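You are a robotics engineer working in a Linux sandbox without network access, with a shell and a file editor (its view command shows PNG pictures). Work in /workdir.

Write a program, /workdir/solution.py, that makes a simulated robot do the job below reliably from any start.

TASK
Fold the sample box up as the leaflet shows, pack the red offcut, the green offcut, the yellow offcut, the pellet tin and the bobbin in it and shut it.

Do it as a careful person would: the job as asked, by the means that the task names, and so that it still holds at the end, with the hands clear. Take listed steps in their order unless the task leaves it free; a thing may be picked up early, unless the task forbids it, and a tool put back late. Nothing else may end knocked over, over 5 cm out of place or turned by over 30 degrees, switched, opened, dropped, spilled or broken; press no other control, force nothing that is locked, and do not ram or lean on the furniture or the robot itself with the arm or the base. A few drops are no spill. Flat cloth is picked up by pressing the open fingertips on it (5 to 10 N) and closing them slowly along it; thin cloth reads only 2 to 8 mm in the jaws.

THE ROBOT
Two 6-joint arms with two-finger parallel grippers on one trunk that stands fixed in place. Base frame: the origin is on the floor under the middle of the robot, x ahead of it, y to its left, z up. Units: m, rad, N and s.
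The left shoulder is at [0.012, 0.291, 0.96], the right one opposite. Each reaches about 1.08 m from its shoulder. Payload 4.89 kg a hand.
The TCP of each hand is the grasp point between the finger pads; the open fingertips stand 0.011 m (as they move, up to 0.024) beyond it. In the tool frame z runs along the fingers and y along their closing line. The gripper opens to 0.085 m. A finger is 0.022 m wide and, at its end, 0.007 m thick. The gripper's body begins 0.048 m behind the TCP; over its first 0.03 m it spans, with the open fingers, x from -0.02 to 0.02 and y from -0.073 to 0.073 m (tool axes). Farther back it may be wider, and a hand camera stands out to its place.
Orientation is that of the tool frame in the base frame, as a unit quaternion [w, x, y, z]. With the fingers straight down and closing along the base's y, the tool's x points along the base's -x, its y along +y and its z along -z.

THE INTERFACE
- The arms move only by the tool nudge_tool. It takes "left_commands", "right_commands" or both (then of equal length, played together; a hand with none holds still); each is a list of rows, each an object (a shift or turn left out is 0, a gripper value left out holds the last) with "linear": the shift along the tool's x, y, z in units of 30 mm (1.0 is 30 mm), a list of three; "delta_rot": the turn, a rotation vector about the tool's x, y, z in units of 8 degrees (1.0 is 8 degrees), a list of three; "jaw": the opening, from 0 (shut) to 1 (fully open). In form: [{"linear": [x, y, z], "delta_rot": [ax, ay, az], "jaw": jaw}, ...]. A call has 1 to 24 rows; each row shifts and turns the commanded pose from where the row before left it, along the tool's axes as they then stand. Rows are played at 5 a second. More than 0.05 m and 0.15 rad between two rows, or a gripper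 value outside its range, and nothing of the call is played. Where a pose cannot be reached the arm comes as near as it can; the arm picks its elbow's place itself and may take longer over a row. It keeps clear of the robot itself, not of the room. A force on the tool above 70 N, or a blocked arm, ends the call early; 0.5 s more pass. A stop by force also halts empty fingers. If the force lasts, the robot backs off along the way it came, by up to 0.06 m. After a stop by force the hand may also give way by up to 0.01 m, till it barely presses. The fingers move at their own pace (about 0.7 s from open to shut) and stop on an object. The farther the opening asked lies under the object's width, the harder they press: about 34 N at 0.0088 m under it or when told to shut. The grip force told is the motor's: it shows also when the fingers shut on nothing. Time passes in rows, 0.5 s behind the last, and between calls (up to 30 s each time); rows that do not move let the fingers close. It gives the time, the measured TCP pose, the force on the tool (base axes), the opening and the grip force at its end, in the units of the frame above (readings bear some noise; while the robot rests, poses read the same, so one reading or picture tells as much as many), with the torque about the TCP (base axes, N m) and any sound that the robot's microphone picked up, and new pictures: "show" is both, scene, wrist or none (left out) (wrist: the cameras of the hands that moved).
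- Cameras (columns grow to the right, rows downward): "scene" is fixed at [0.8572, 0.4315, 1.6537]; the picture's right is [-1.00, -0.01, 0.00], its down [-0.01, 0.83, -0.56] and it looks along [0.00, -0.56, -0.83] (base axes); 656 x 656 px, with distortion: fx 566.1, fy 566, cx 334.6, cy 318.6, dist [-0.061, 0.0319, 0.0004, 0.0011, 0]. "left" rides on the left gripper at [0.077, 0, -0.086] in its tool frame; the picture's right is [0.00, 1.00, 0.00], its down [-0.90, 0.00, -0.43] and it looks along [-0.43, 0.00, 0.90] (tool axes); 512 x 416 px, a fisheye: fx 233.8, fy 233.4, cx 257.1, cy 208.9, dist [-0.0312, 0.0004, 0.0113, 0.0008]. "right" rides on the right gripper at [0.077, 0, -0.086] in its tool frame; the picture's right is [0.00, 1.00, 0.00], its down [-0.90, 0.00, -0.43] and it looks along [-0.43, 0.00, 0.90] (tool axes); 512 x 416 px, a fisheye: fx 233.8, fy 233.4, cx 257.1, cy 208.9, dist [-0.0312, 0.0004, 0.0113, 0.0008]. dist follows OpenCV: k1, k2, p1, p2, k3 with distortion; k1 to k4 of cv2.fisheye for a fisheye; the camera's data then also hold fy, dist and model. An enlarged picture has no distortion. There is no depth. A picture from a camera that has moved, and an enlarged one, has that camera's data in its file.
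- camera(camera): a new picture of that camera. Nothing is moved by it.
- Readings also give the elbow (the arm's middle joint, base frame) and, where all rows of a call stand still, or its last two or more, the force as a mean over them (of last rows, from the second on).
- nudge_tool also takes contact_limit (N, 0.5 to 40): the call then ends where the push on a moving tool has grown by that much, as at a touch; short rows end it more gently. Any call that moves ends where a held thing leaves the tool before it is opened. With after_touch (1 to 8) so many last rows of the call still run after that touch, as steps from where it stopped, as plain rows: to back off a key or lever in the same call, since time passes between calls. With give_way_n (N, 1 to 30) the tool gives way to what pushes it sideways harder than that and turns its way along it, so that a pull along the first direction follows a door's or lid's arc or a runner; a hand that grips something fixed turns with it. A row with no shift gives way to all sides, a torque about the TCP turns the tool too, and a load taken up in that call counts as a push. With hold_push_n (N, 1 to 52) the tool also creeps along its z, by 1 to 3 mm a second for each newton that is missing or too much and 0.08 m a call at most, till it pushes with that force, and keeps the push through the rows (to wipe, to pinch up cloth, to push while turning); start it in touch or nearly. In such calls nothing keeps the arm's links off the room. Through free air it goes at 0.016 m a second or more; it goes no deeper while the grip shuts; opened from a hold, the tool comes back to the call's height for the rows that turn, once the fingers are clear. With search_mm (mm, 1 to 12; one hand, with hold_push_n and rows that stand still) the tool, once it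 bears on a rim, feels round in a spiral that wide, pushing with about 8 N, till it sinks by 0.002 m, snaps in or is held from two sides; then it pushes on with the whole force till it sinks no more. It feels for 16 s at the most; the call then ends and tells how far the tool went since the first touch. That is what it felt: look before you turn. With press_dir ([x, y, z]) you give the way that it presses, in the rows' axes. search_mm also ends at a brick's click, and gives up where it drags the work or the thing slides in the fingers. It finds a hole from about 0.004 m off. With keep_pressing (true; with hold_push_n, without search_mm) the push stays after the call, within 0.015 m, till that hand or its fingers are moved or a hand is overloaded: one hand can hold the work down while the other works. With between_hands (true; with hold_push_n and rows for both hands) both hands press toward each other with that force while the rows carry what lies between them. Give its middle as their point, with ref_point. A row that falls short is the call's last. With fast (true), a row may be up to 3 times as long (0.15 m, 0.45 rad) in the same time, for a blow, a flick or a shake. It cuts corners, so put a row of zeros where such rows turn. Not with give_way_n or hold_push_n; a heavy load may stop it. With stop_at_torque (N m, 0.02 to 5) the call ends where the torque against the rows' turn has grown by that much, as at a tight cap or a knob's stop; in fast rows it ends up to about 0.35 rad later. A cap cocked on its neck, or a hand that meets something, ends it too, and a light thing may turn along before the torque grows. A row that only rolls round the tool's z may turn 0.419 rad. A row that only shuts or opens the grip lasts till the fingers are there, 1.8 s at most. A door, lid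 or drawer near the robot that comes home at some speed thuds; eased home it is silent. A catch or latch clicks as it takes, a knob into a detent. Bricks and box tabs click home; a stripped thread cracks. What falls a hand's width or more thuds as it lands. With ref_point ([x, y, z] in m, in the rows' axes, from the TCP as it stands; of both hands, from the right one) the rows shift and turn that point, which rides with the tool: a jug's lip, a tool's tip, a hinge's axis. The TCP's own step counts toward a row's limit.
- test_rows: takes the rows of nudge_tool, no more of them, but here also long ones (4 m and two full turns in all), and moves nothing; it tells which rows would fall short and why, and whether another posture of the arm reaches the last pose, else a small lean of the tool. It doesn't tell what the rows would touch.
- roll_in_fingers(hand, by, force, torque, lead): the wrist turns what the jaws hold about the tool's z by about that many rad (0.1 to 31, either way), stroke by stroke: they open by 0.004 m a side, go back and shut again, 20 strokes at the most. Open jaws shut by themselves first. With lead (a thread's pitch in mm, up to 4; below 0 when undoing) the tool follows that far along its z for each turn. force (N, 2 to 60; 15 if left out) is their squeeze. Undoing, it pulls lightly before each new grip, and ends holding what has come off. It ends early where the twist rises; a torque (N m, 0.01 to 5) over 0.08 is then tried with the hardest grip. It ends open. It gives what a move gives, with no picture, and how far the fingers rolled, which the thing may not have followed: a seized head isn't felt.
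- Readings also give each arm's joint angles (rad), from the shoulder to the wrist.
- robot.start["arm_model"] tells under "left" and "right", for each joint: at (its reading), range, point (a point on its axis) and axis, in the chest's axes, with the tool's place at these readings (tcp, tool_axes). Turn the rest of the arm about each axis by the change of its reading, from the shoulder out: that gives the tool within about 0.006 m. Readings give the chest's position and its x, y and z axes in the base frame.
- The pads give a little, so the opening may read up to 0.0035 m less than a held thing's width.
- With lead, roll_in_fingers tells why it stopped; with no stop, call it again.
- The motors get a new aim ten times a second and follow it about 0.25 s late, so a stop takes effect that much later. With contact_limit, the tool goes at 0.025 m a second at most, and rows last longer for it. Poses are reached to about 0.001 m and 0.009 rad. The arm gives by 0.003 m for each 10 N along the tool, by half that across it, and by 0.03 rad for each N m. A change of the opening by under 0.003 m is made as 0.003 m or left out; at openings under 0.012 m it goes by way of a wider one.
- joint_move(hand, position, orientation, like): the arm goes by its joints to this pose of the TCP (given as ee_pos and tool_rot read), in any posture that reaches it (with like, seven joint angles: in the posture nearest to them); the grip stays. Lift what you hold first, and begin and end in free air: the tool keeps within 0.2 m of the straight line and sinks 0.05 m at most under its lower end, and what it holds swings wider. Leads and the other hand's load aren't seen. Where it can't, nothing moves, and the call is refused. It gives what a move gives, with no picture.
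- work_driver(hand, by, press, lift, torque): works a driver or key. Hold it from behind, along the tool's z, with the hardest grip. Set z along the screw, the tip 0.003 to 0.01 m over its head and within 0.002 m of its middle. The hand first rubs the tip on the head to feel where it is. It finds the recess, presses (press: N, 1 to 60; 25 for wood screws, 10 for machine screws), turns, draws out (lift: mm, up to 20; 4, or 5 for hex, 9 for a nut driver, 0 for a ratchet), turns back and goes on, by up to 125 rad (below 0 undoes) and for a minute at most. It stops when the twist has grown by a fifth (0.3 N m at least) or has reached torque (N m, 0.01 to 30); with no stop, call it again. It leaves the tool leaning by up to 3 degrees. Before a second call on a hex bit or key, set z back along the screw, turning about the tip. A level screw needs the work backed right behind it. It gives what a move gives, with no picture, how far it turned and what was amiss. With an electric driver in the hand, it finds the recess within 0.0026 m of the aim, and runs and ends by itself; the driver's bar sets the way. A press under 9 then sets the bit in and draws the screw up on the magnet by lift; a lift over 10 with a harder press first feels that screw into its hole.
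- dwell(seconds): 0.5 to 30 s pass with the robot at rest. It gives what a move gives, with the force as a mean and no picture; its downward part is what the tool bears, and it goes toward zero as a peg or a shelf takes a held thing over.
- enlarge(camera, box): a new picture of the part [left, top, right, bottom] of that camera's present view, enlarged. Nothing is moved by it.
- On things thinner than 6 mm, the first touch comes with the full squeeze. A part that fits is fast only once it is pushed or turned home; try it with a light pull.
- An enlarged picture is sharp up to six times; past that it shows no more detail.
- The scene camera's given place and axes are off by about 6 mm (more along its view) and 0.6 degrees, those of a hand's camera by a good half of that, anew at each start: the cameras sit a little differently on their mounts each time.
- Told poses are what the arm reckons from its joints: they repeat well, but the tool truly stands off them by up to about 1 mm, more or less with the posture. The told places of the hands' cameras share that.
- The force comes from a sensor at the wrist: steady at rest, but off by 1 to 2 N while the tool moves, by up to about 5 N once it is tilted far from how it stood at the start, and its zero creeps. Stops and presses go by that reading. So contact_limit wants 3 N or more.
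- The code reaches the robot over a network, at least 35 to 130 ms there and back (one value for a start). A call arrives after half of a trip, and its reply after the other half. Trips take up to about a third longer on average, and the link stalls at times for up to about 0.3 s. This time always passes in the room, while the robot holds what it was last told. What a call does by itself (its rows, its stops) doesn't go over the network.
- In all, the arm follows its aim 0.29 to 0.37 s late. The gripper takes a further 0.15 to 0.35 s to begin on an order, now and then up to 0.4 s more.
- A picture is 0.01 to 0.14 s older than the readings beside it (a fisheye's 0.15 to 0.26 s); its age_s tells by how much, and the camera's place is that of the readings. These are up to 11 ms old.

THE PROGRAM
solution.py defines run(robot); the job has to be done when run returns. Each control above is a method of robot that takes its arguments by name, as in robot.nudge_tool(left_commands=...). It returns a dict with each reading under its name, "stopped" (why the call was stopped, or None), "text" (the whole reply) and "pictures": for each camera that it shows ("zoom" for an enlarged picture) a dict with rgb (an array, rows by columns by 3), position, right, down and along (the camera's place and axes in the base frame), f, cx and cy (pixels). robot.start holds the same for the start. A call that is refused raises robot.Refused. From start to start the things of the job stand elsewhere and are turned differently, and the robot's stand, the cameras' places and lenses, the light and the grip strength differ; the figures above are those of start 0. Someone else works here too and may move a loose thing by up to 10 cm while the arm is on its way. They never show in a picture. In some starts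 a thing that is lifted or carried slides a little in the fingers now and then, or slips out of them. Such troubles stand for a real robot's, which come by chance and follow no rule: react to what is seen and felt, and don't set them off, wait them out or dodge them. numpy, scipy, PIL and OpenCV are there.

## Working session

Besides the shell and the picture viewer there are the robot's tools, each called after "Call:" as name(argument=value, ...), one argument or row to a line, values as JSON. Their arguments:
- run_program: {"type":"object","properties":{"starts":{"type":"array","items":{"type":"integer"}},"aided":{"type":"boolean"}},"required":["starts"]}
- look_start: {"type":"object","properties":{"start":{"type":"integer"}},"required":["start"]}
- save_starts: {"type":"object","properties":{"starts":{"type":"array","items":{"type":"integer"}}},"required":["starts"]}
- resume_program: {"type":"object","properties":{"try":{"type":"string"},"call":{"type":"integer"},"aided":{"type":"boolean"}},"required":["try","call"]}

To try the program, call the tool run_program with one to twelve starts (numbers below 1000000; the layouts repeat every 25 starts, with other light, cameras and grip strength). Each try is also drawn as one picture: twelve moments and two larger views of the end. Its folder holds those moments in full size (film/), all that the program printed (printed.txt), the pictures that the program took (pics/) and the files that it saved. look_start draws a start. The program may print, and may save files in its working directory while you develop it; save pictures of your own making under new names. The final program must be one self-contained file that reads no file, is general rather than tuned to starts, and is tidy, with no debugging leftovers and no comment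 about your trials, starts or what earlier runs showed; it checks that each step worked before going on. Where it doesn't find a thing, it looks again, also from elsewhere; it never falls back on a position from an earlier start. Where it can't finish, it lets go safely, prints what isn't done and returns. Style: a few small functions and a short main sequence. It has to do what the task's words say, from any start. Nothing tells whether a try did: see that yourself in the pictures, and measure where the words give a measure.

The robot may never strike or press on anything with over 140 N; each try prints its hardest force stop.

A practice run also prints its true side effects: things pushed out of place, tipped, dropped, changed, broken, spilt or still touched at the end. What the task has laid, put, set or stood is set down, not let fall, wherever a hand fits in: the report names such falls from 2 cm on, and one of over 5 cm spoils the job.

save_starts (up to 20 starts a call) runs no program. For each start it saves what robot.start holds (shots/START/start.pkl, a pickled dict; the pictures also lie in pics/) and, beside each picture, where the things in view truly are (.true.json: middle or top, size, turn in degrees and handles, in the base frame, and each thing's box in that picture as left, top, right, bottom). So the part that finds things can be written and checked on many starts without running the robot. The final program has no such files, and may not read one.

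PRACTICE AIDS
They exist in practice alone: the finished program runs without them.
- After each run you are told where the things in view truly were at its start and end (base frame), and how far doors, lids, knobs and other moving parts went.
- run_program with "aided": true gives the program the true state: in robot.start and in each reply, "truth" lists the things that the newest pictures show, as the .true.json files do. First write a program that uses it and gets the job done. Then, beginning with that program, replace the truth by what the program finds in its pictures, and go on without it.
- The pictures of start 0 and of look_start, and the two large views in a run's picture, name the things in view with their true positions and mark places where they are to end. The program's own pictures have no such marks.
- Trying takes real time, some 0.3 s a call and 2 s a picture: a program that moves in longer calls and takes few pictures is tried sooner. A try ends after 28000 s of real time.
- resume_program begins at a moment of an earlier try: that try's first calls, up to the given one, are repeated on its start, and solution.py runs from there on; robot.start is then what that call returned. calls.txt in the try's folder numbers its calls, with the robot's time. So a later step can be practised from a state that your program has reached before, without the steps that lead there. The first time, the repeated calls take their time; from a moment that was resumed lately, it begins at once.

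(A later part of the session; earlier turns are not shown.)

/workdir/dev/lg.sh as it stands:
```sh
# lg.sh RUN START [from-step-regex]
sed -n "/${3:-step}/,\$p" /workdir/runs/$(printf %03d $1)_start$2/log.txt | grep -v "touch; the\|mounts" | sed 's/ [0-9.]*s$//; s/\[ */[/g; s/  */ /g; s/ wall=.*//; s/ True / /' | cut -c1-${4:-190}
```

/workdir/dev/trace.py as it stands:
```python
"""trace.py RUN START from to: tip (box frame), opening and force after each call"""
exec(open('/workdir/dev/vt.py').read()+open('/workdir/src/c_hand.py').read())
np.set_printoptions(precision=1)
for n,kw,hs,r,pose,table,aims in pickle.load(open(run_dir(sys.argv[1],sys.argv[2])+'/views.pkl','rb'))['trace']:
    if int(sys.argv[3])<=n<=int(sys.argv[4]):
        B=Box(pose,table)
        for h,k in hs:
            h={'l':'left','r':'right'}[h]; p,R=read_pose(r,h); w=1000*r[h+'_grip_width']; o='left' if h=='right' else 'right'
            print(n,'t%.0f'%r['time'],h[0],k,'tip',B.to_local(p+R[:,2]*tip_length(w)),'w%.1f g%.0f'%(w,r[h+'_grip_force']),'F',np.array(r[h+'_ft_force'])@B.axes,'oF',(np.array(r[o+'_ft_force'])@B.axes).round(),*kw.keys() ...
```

```bash
cd /workdir; sh dev/lg.sh 64 0 "step 9" 190 | head -12; python3 dev/trace.py 64 0 128 146 | cut -c1-110;  sh dev/lg.sh 64 6 "step 10" 170;  sh dev/lg.sh 64 2 "step 2" 100 | head -6; python3 dev/trace.py 64 2 33 44 | cut -c1-110
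```

```text
== step 9 raising the front wall call 114 t=256
 [114] look l [763.9 -44.1 0.7] err [-0.4 0. -0.5] mis 0.000 (162, 0.93) ns=81/79 nfe=86/88 nbe=97/97 fs=79/78 ffe=91/87 fbe=97/97
 [121] look r [765.8 -43.2 0.5] err [1.3 1.2 -0.5] mis 0.001 (133, 0.96) fw=0/0 ns=79/79 nfe=86/87 nbe=97/97 fs=80/78 ffe=90/87 fbe=97/97
 [131] look r [767.4 -41.3 0.3] err [1.2 2.1 -0.6] mis 0.002 (131, 0.94) fw=44/46 wt=20/18 iw=4/4 ns=79/79 nfe=86 nbe=97/97 fs=79/78 ffe=90 fbe=98/97
== step 10 rolling in the front wall call 131 t=304
 [135] look l [765.5 -43.5 0.5] err [-0.2 -0.1 -0.4] mis 0.001 (165, 0.94) fw=42 wt=22 iw=6/4 ns=81/79 nfe=86/88 nbe=97/97 fs=79/78 ffe=90/87 fbe=97/97
 [139] look r [767.8 -40.8 0.4] err [1.5 2.4 -0.3] mis 0.003 (169, 0.92) fw=41/45 wt=25/18 iw=2/4 ns=87/86 nfe=85 nbe=97/97 fs=86/85 ffe=89 fbe=97/97
 dbg before pinch [-0.2 -68.5 4. ] w31.1 g0 F [-0.8 0.3 1.2] fbe=97 ffe=84 fs=78 fw=19 iw=2 nbe=97 nfe=84 ns=79 wt=14 dY 145.7
rolling in the front wall: the inner wall has not rolled in
 [153] look l [758.4 54.8 0.3] err [-5.8 -49.1 -0.4] mis 0.021 (60, 0.75) fw=19/38 wt=49/14 iw=50/2 ns=90/79 nfe=86/84 nbe=-3/97 fs=68/78 ffe=48/84 fbe=-2/97
 [158] look r [762.9 113.1 0. ] err [-1.5 9.1 -0.6] mis 0.010 (111, 0.83) fw=20/38 wt=37 iw=83/2 ns=85/79 nfe=86/84 nbe=-3/97 fs=73/78 ffe=48/84 fbe=0/97
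rolling in the front wall: the sides do not stand upright
128 t298 r 9 tip [  0.4 -51.   58. ] w85.1 g1 F [-1.6 -2.6  2.5] oF [-4.  3. 38.] 
129 t301 r 9 tip [   0.9 -114.   110.1] w85.1 g0 F [ 0.1  1.4 -0.2] oF [-3.  2. 39.] 
130 t304 r 14 tip [ -10.1 -109.5  160.2] w85.1 g0 F [-0.6  1.1 -0.8] oF [-3.  2. 39.] 
132 t307 r 7 tip [ -59.5 -309.9  199.6] w85.1 g0 F [-0.7  1.3 -0.3] oF [-3.  3. 39.] 
133 t309 l 4 tip [-3.2 47.4 75.5] w0.0 g26 F [1.2 0.6 0.4] oF [-0.  1.  0.] 
134 t312 l 14 tip [ -9.6  70.  160.1] w85.1 g0 F [ 0.6  0.1 -0.4] oF [-0.  1.  0.] 
136 t314 l 4 tip [ 0.2 74.5 66.2] w85.1 g0 F [0.3 0.5 0.4] oF [-1.  0.  0.] 
137 t322 l 10 tip [ 0.4 73.6 43.8] w71.7 g0 F [0.5 0.6 3.6] oF [-1.  0.  0.] 
138 t325 r 6 tip [ -10.5 -130.1  158.9] w85.1 g0 F [-0.9  0.5 -0.7] oF [1. 0. 3.] 
140 t329 r 14 tip [   0.5 -194.7   99.7] w59.9 g0 F [-0.9  1.2 -0.1] oF [1. 0. 3.] 
141 t330 r 2 tip [   0.4 -186.6   55.4] w59.9 g0 F [-1.5  1.8  0.2] oF [1. 1. 4.] 
142 t336 r 23 tip [ -0.3 -71.6  47.5] w47.9 g0 F [-0.8  0.6 -0.4] oF [0. 0. 0.] 
143 t340 r 15 tip [ -0.2 -68.5   4. ] w31.1 g0 F [-0.8  0.3  1.2] oF [1. 1. 0.] 
144 t342 l 4 tip [ -0.   73.7 132.1] w71.7 g0 F [ 0.9  0.7 -0.3] oF [-1.  0.  1.] 
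146 t344 r 7 tip [ -0.7 -78.6   5.9] w0.0 g27 F [-1.   1.3  0.3] oF [ 1.  0. -0.] 
== step 10 rolling in the front wall call 123 t=281
 [127] look l [692.3 -45.1 1.5] err [-0. -0.7 -0.1] mis 0.001 (169, 0.94) fw=45 wt=27 iw=4/3 ns=81/79 nfe=88/87 nbe=97/98 fs=79/78 ffe=89/87 fbe=96/98
 [131] look r [693.8 -42.6 1.5] err [1.1 1.8 -0.1] mis 0.000 (175, 0.94) fw=45/46 wt=24/25 iw=6/3 ns=86/87 nfe=87 nbe=97/97 fs=87/87 ffe=88 fbe=96/98
 dbg before pinch [0.3 -68.2 5.5] w32.8 g3 F [-0. -1.4 4. ] fbe=98 ffe=90 fs=90 fw=90 iw=53 nbe=98 nfe=90 ns=90 wt=97 dY -1.6
 dbg after [0.3 -77.9 63.6] w22.4 g0 F [-0.4 -0.9 0.2] fbe=98 ffe=90 fs=89 fw=90 iw=102 nbe=97 nfe=90 ns=89 wt=77 dY -0.4
== step 11 latching the front wall call 142 t=322
 [145] >> heard: click, click
 [148] look r [694. -45.2 1.1] err [0.7 0.7 -0.1] mis 0.000 (141, 0.93) nbe=97/97 fbe=97/98
== step 12 folding the near wing call 148 t=333
 [148] look r [694. -45.2 1.1] err [0.7 0.7 -0.1] mis 0.000 (141, 0.92) nbe=97/97 fbe=97/98
 [153] look l [693.3 -45.6 1.2] err [-0.2 0. -0.1] mis 0.001 (127, 0.88) nbe=97/97 nw=0/0 fbe=97/98
 [164] look l [694.7 -46. 0.6] err [0.1 -0.2 -0. ] mis 0.002 (109, 0.75) nbe=97/97 nw=108/99 fbe=97/98
== step 13 folding the far wing call 164 t=370
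 [166] look l [694.1 -46. 0.6] err [-0.4 -0.3 -0. ] mis 0.003 (113, 0.81) nbe=98/97 nw=108/99 fbe=97/98 fw=0/0
 [177] look l [694.3 -45.8 1. ] err [-0.4 -0.2 0. ] mis 0.006 (121, 0.81) nbe=98/97 nw=108/99 fbe=97/98 fw=98/99
== step 14 folding the flap call 177 t=398
 [179] look l [694.2 -45.8 0.8] err [-0.4 -0.2 -0.1] mis 0.004 (122, 0.85) flap=0/0 nbe=98/97 nw=108/99 fbe=96/98 fw=98/99
 [190] look l [694.6 -48.3 0.9] err [-0.1 -2.7 -0. ] mis 0.004 (121, 0.83) flap=52/56 nbe=97/97 nw=108/99 fbe=96/98 fw=98/99
== step 15 raising the back wall call 190 t=428
 [193] look r [695.2 -45.6 1.1] err [0.9 0.7 0.2] mis 0.000 (127, 0.79) flap=52/56 nbe=97 nw=108/99 fbe=96 fw=96
 [198] look l [694.5 -47.8 1.2] err [-0.2 -1.4 0.3] mis 0.000 (172, 0.89) bw=0 flap=53 nbe=97/97 nw=101 fbe=96/98 fw=98
 [207] look l [696.2 -47.8 0.9] err [-0.2 -1.2 -0.1] mis 0.000 (159, 0.86) bw=34 flap=54 nbe=97 nw=94/96 fbe=96 fw=98
end step 16 t=463
== step 2 making room call 22 t=39
 [25] look l [788.4 26.6 -15.4] err [0.2 1. -0.1] mis 0.000 (167, 0.99) 
 [29] stop: stopped in row 2 (left hand): the held thing left the tool; the commanded pose is now th
 [32] look l [693.9 36.1 -9.8] err [-0. 0.5 -0.2] mis 0.000 (153, 0.97) 
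 [38] look l [691.6 36.4 -9. ] err [-0. 0.7 0. ] mis 0.000 (156, 0.99) 
 [44] look l [690.8 36.4 -8.9] err [0.1 0.5 -0.1] mis 0.000 (158, 0.99) 
33 t65 l 14 tip [-14.9  25.3  14. ] w85.3 g0 F [ 0.  -0.2  0.6] oF [-0.  0. -0.] 
34 t67 l 7 tip [-14.6  25.3   3.1] w85.3 g0 F [-0.5 -0.2  1.4] oF [ 0.  0. -0.] contact_limit STOP
35 t69 l 6 tip [-26.5  25.4   2.8] w86.1 g2 F [1.6 0.6 9.3] oF [-0.  0.  0.] 
36 t70 l 2 tip [-29.3  25.1  59.9] w85.3 g0 F [-0.6  0.2 -0.2] oF [ 0.  0. -0.] 
37 t74 l 14 tip [-11.2  -9.6 160.5] w85.3 g0 F [-0.2 -0.1 -0.2] oF [ 0.  0. -0.] 
39 t77 l 14 tip [-15.7  25.2  14.3] w85.3 g0 F [-0.2 -0.   1. ] oF [ 0.  0. -0.] 
40 t79 l 7 tip [-15.   24.8   3.3] w85.3 g0 F [-0.7 -0.1  1. ] oF [ 0.  0. -0.] contact_limit STOP
41 t81 l 6 tip [-22.7  25.7   2.8] w86.4 g1 F [1.9 0.6 9.4] oF [-0.  0. -0.] 
42 t82 l 2 tip [-25.1  26.5  59.4] w85.3 g0 F [-0.  -0.5 -0.3] oF [-0.  0.  0.] 
43 t86 l 14 tip [-10.6  -9.4 160.3] w85.3 g0 F [-0.2 -0.4  0.3] oF [ 0.  0. -0.] 
```

```bash
cd /workdir; for s in 0 1 2 3 4 5 6 7 8 9 10 11; do f=$(ls -d runs/05[3-9]_start$s runs/06*_start$s 2>/dev/null | tail -1); echo "$s $f $(grep -h mounts $f/log.txt | sed 's/.*table/table/') $(grep -m1 'look' $f/log.txt | cut -c1-60) -> $(sed -n '/step 2/,/step 3/p' $f/log.txt | grep look | sed 's/.*True \(\[[^]]*\]\).*/\1/' | tr -s ' ' | head -4| tr '\n' ' ')"; done; ls shots
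```

```text
0 runs/064_start0 table 739.9 edge 680.0   [3] look l True [ 816.8 -170.7   10.8] err [-5.4 -0.6 -0.6 -> [ 822.6 -167.9 11.1] [764.7 -69.4 2.5] [759.6 -42.2 0.4] 
1 runs/064_start1 table 738.9 edge 636.0   [3] look l True [827.5  -8.6  -3.8] err [-1.6 -0.6 -0.3] m -> [829. -6.8 -3.7] [741.8 -31.6 -1.9] 
2 runs/064_start2 table 739.1 edge 588.0   [3] look l True [790.1  24.3 -15.4] err [ 1.8 -1.5 -0.1] m -> [788.4 26.6 -15.4] [693.9 36.1 -9.8] [691.6 36.4 -9. ] [690.8 36.4 -8.9] 
3    -> 
4    -> 
5    -> 
6 runs/064_start6 table 740.0 edge 588.0   [3] look l True [715.5 -68.    6.3] err [-4.6 -1.2 -0.2] m -> [720.8 -65.7 6.3] [686.7 -43.4 1.4] 
7 runs/055_start7   -> 
8    -> 
9    -> 
10    -> 
11 runs/056_start11 table 739.4 edge 636.0   [3] look l True [765.5 -66.2 -10.3] err [-0.6  5.5 -0.2] m -> [765.8 -71.7 -10.3] [745.5 -51.9 -7.7] [742.9 -47. -6.3] [742.2 -44.8 -5.5] 
0
1
10
11
2
3
4
5
6
7
8
9grep: /log.txt: No such file or directory
grep: /log.txt: No such file or directory
sed: can't read /log.txt: No such file or directory
grep: /log.txt: No such file or directory
grep: /log.txt: No such file or directory
sed: can't read /log.txt: No such file or directory
grep: /log.txt: No such file or directory
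grep: /log.txt: No such file or directory
sed: can't read /log.txt: No such file or directory
grep: runs/055_start7/log.txt: No such file or directory
grep: runs/055_start7/log.txt: No such file or directory
sed: can't read runs/055_start7/log.txt: No such file or directory
grep: /log.txt: No such file or directory
grep: /log.txt: No such file or directory
sed: can't read /log.txt: No such file or directory
grep: /log.txt: No such file or directory
grep: /log.txt: No such file or directory
sed: can't read /log.txt: No such file or directory
grep: /log.txt: No such file or directory
grep: /log.txt: No such file or directory
sed: can't read /log.txt: No such file or directory
```

```bash
cd /workdir; ls; ls src dev; wc -l src/*.py
```

```text
dev
pics
runs
shots
solution.py
src
start0
dev:
build.py
e1.py
e10.py
e11.py
e12.py
e13.py
e14.py
e15.py
e16.py
e17.py
e18.py
e2.py
e3.py
e4.py
e5.py
e6.py
e7.py
e8.py
e9.py
evalfit.py
harness.py
ik.py
lg.sh
lib0.py
sheet.py
showmask.py
trace.py
vt.py
x1.py
x2.py

src:
a_geometry.py
b_vision.py
c_hand.py
d_job.py
e_fold.py
f_pack.py
g_shut.py
h_main.py
  166 src/a_geometry.py
  262 src/b_vision.py
  154 src/c_hand.py
  243 src/d_job.py
  238 src/e_fold.py
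  164 src/f_pack.py
   32 src/g_shut.py
   12 src/h_main.py
 1271 total
```

```bash
cd /workdir; cat src/a_geometry.py src/c_hand.py
```

```text
"""Fold the sample box, pack the five things in it and shut it.

Lengths are in mm and angles in degrees. The box frame lies in the middle of the box's floor, on the
table: X points away from the robot, Y toward the lid, Z up.
"""
import re
from itertools import product

import cv2
import numpy as np
from scipy.optimize import least_squares
from scipy.spatial.transform import Rotation

X, Y, Z = np.eye(3)
OPEN = 85.0          # widest opening of the jaws
CARD = 3.0           # thickness of the card
REACH = 895.0        # radius round an arm's first axis within which it works with upright fingers
NEAR, FAR = -1, 1    # signs of X
FRONT, BACK = -1, 1  # signs of Y


class Trouble(Exception):
    """A move did not go as planned; the step may be tried again."""


class Unfinished(Exception):
    """A step cannot be done."""


# ---------------------------------------------------------------- geometry

def vec(*values):
    return np.array(values, float)


def unit(v):
    return v / np.linalg.norm(v)


def cos_sin(angle):
    return vec(np.cos(np.radians(angle)), np.sin(np.radians(angle)))


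def turn(axis, angle):
    return cv2.Rodrigues(unit(axis) * np.radians(angle))[0]


def turn_between(a, b):
    """Rotation vector (rad, in the axes of a) that takes orientation a to b."""
    return Rotation.from_matrix(a.T @ b).as_rotvec()


def upright(camera_side):
    """Tool orientation with the fingers straight down and the camera on the given side."""
    return np.column_stack([camera_side, np.cross(-Z, camera_side), -Z])


def tip_length(width):
    """How far the fingertips stand beyond the TCP at this opening."""
    return np.sqrt(57.1 ** 2 - (width / 2 - 5.9) ** 2) - 32.8


def along_outline(corners, spacing):
    """Evenly spaced points on a counter-clockwise polygon, and the outward normal at each."""
    points, normals = [], []
    for a, b in zip(corners, np.roll(corners, -1, axis=0)):
        count = int(np.ceil(np.linalg.norm(b - a) / spacing))
        points += [a + (b - a) * i / count for i in range(count)]
        normals += [np.cross(unit(b - a), Z)] * count
    return np.array(points), np.array(normals)


# ---------------------------------------------------------------- the box

class Panel:
    """One panel of the flat blank: it hangs on its parent by a crease and lies along 'out' from it."""

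    def __init__(self, parent, crease, out, corners):
        self.parent, self.out = parent, out
        self.hinge, self.axis = out * crease + Z * CARD / 2, np.cross(out, Z)
        corners = np.array([(x, y, CARD / 2) for x, y in corners])
        if np.cross(corners, np.roll(corners, -1, axis=0)).sum(0)[2] < 0:
            corners = corners[::-1]
        self.rim, self.normals = along_outline(corners, 7)
        self.middles = (self.rim + np.roll(self.rim, -1, axis=0)) / 2


def mirrored(half):
    return half + [(-x, y) for x, y in reversed(half)]


def side(sx):
    return f"{'near' if sx == NEAR else 'far'} side"


def ear(sx, sy):
    return f"{'near' if sx == NEAR else 'far'} {'front' if sy == FRONT else 'back'} ear"


def wing(sx):
    return f"{'near' if sx == NEAR else 'far'} wing"


def blank_panels():
    panels = {
        'floor': Panel(None, 0, Y, mirrored([(91.5, -81.5), (91.5, 81.5)])),
        'front wall': Panel('floor', 81.5, -Y, mirrored([(93, -81.5), (93, -130.4)])),
        'wall top': Panel('front wall', 130.4, -Y, mirrored([(93, -130.4), (93, -137.5)])),
        'inner wall': Panel('wall top', 137.5, -Y, mirrored(
            [(89, -137.5), (86, -185), (67, -185), (67, -188), (34, -188), (34, -185)])),
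        'back wall': Panel('floor', 81.5, Y, mirrored([(92.5, 81.5), (92.5, 130.5)])),
        'lid': Panel('back wall', 130.5, Y, mirrored([(88.5, 130.5), (88.5, 283.5)])),
        'flap': Panel('lid', 283.5, Y, mirrored([(84, 283.5), (82.5, 286), (71.5, 324)]))}
    wing_corners = [(86.8, 136.5), (89, 136.5), (102, 143), (113, 155), (121.5, 169), (128.3, 183), (128.3, 261.5),
                    (89.5, 279), (86.8, 279)]
    for sx in (NEAR, FAR):
        def placed(corners, sy=1):
            return [(sx * x, sy * y) for x, y in corners]
        panels[side(sx)] = Panel('floor', 91.3, sx * X, placed([(91.3, -79.5), (140.8, -79.5), (140.8, 79.5), (91.3, 79.5)]))
        for sy, corner, end in ((FRONT, 118.5, 139), (BACK, 115, 134.5)):
            corners = [(94.5, 78), (139, 78), (139, corner), (128.5, end), (94.5, end)]
            panels[ear(sx, sy)] = Panel(side(sx), 78, sy * Y, placed(corners, sy))
        panels[wing(sx)] = Panel('lid', 86.8, sx * X, placed(wing_corners))
    return panels


PANELS = blank_panels()


class Box:
    """Where the box lies (x, y, yaw, on a table of some height) and how far each crease is folded."""

    def __init__(self, pose, table, angles=None):
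        self.pose, self.table = vec(*pose), table
        self.angles = dict(angles or dict.fromkeys(PANELS, 0.0))
        self.axes, self.origin = turn(Z, self.pose[2]), vec(*self.pose[:2], table)

    def changed(self, pose=None, angles=()):
        return Box(self.pose if pose is None else pose, self.table, {**self.angles, **dict(angles)})

    def to_base(self, points):
        return np.asarray(points, float) @ self.axes.T + self.origin

    def to_local(self, points):
        return (points - self.origin) @ self.axes

    def frames(self):
        """For each panel, the rotation and shift that take it from the flat blank to the base frame."""
        frames = {None: (self.axes, self.origin)}
        for name, panel in PANELS.items():
            axes, shift = frames[panel.parent]
            fold = turn(panel.axis, self.angles[name])
            frames[name] = axes @ fold, shift + axes @ (panel.hinge - fold @ panel.hinge)
        return frames

    def rim(self):
        """Points along the edges of all panels, in the base frame."""
        frames = self.frames()
        return np.vstack([panel.rim @ frames[name][0].T + frames[name][1] for name, panel in PANELS.items()])

    def aim(self, tip, axes, width=0.0, across=0.0):
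        """Waypoint that puts the point 'across' from the middle of the fingertips at 'tip' (box frame)."""
        axes = self.axes @ axes
        return self.to_base(tip) - axes @ vec(0, across, tip_length(width)), axes, width


# ---------------------------------------------------------------- moving

class Arm:
    """Kinematics of one arm, to tell beforehand whether a pose can be reached."""

    def __init__(self, start, name):
        model, joints = start['arm_model'][name], [0, 1, 3, 4, 5, 6]
        chest, chest_axes = np.array(start['chest position']), np.array(start['chest axes'])
        self.limits = np.array(model['range'])[joints] - np.array(model['at'])[joints, None] + (0.12, -0.12)
        self.points = 1000 * (np.array(model['point'])[joints] @ chest_axes + chest)
        self.axes = np.array(model['axis'])[joints] @ chest_axes
        self.tcp = read_pose(start, name)

    def reaches(self, position, axes):
        angles = np.zeros(6)
        for _ in range(40):
            fold, shift, points, spins = np.eye(3), np.zeros(3), [], []
            for angle, point, axis in zip(angles, self.points, self.axes):
                points.append(fold @ point + shift)
                spins.append(fold @ axis)
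                joint = cv2.Rodrigues(axis * angle)[0]
                fold, shift = fold @ joint, shift + fold @ (point - joint @ point)
            tcp = fold @ self.tcp[0] + shift
            miss = np.r_[position - tcp, 300 * cv2.Rodrigues(axes @ (fold @ self.tcp[1]).T)[0].ravel()]
            if np.linalg.norm(miss) < 0.5:
                return True
            jacobian = np.vstack([np.cross(spins, tcp - np.array(points)).T, 300 * np.array(spins).T])
            change = jacobian.T @ np.linalg.solve(jacobian @ jacobian.T + 200 * np.eye(6), miss)
            angles = np.clip(angles + change * min(1, 0.4 / abs(change).max()), *self.limits.T)
        return False

    def radius(self, points):
        return np.linalg.norm((points - self.points[0])[..., :2], axis=-1)


def read_pose(reply, name):
    w, x, y, z = reply[f'{name}_tool_rot']
    return 1000 * np.array(reply[f'{name}_ee_pos']), Rotation.from_quat([x, y, z, w]).as_matrix()


def wrist_yaw(axes):
    """How far the hand is turned from having its camera toward the robot."""
    return np.degrees(np.arctan2(-axes[1, 0], -axes[0, 0]))


class Hand:
    """One hand. A waypoint is (TCP position, tool axes, opening); 'end' is the end of the box that it works at."""

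    def __init__(self, robot, name, end):
        self.robot, self.name, self.end = robot, name, end
        self.reply, self.arm = robot.start, Arm(robot.start, name)
        self.aim = (*self.pose(), OPEN)
        self.mount, self.tint, self.last_view = np.zeros(6), None, None
        self.pinning, self.load, self.clicks = None, None, 0

    def pose(self):
        return read_pose(self.reply, self.name)

    def opening(self):
        return 1000 * self.reply[f'{self.name}_grip_width']

    def force(self):
        return np.array(self.reply[f'{self.name}_ft_force'])

    def tip(self):
        position, axes = self.pose()
        return position + axes[:, 2] * tip_length(self.opening())

    def stands_at(self, goal, within):
        position, axes = self.pose()
        return max(np.linalg.norm(goal[0] - position), 100 * np.linalg.norm(turn_between(axes, goal[1]))) < within

    def sync(self):
        """Reckon the next move from where the hand truly is."""
        self.aim = (*self.pose(), self.aim[2])

    def rows(self, way, step):
        """The way cut into rows, each with the waypoint that it leads to and that waypoint's place in the way."""
        position, axes, _ = self.aim
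        for index, (goal, goal_axes, width) in enumerate(way):
            swing = turn_between(axes, goal_axes)
            count = max(1, int(np.ceil(max(np.linalg.norm(goal - position) / step, np.linalg.norm(swing) / 0.14) - 1e-6)))
            shift = (goal - position) / count
            for _ in range(count):
                row = {'linear': (shift @ axes / 30).tolist(), 'delta_rot': (np.degrees(swing) / count / 8).tolist(),
                       'jaw': float(np.clip(width / OPEN, 0, 1))}
                position, axes = position + shift, axes @ cv2.Rodrigues(swing / count)[0]
                yield row, (position, axes, width), index

    def move(self, *way, step=40, **options):
        """Follow the waypoints at 'step' mm a row. Returns whether a contact_limit ended the move."""
        plan, self.last_view, self.pinning = list(self.rows(way, step)), None, None
        for first in range(0, len(plan), 24):
            part = plan[first:first + 24]
            self.reply = self.robot.nudge_tool(**{f'{self.name}_commands': [p[0] for p in part]}, **options)
            self.clicks += sum(line.count('click') for line in self.reply['text'].splitlines() if 'heard' in line)
            self.aim, stopped = part[-1][1], self.reply['stopped']
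            if stopped:
                row = re.search(r'row (\d+)', stopped)
                _, self.aim, index = part[min(int(row[1]), len(part)) - 1 if row else -1]
                self.sync()
                if 'contact_limit' in options and 'changed by' in stopped:
                    return True
                if 'left the tool' in stopped and self.load is None:
                    return self.move(*way[index:], step=step, **options)
                raise Trouble(f'{self.name} hand {stopped}')
            if 'short by' in self.reply['text'] and not self.stands_at(self.aim, 4):
                self.sync()
                raise Trouble(f'the {self.name} hand cannot reach its goal')
        return False

    def descend(self, goal, limit=8):
        """Go gently to a waypoint where nothing should be in the way."""
        if self.move(goal, step=5, contact_limit=limit):
            raise Trouble(f'the {self.name} hand met something on its way down')

    def grip(self, width):
        self.move(*[(*self.aim[:2], width)] * 2)

    def press(self, force):
        """Press straight down, and go on pressing until this hand is moved again."""
        self.move(*[self.aim] * 3, hold_push_n=force, keep_pressing=True, press_dir=(-Z @ self.aim[1]).tolist())
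        self.sync()

    def rise(self, by):
        self.move((self.aim[0] + by * Z, *self.aim[1:]), step=25)
        self.sync()

    def travel(self, goal, height):
        """Go through free air, across at this height or above, and come to rest at the goal."""
        position, axes, width = self.aim
        if self.stands_at(goal, 2):
            return self.grip(goal[2]) if goal[2] != width else None
        start, end = (vec(*p[:2], max(p[2], height)) for p in (position, goal[0]))
        way = [(start, axes, width)] if start[2] > position[2] else []
        yaws = wrist_yaw(axes), wrist_yaw(goal[1])
        if abs(yaws[0] - yaws[1]) > 120:
            way.append(((start + end) / 2, turn(Z, np.mean(yaws)) @ upright(-X), goal[2]))
        if end[2] > goal[0][2]:
            way.append((end, *goal[1:]))
        for part in (way, []):
            self.move(*part, goal, goal)
            self.sync()
            if self.stands_at(goal, 2.5):
                return
        if not self.stands_at(goal, 6):
            raise Trouble(f'the {self.name} hand does not get to its goal')

    def view(self, table):
        if self.last_view is None:
            self.last_view = View(self.robot.camera(camera=self.name)['pictures'][self.name], self.mount, self.tint, table)
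        return self.last_view
```

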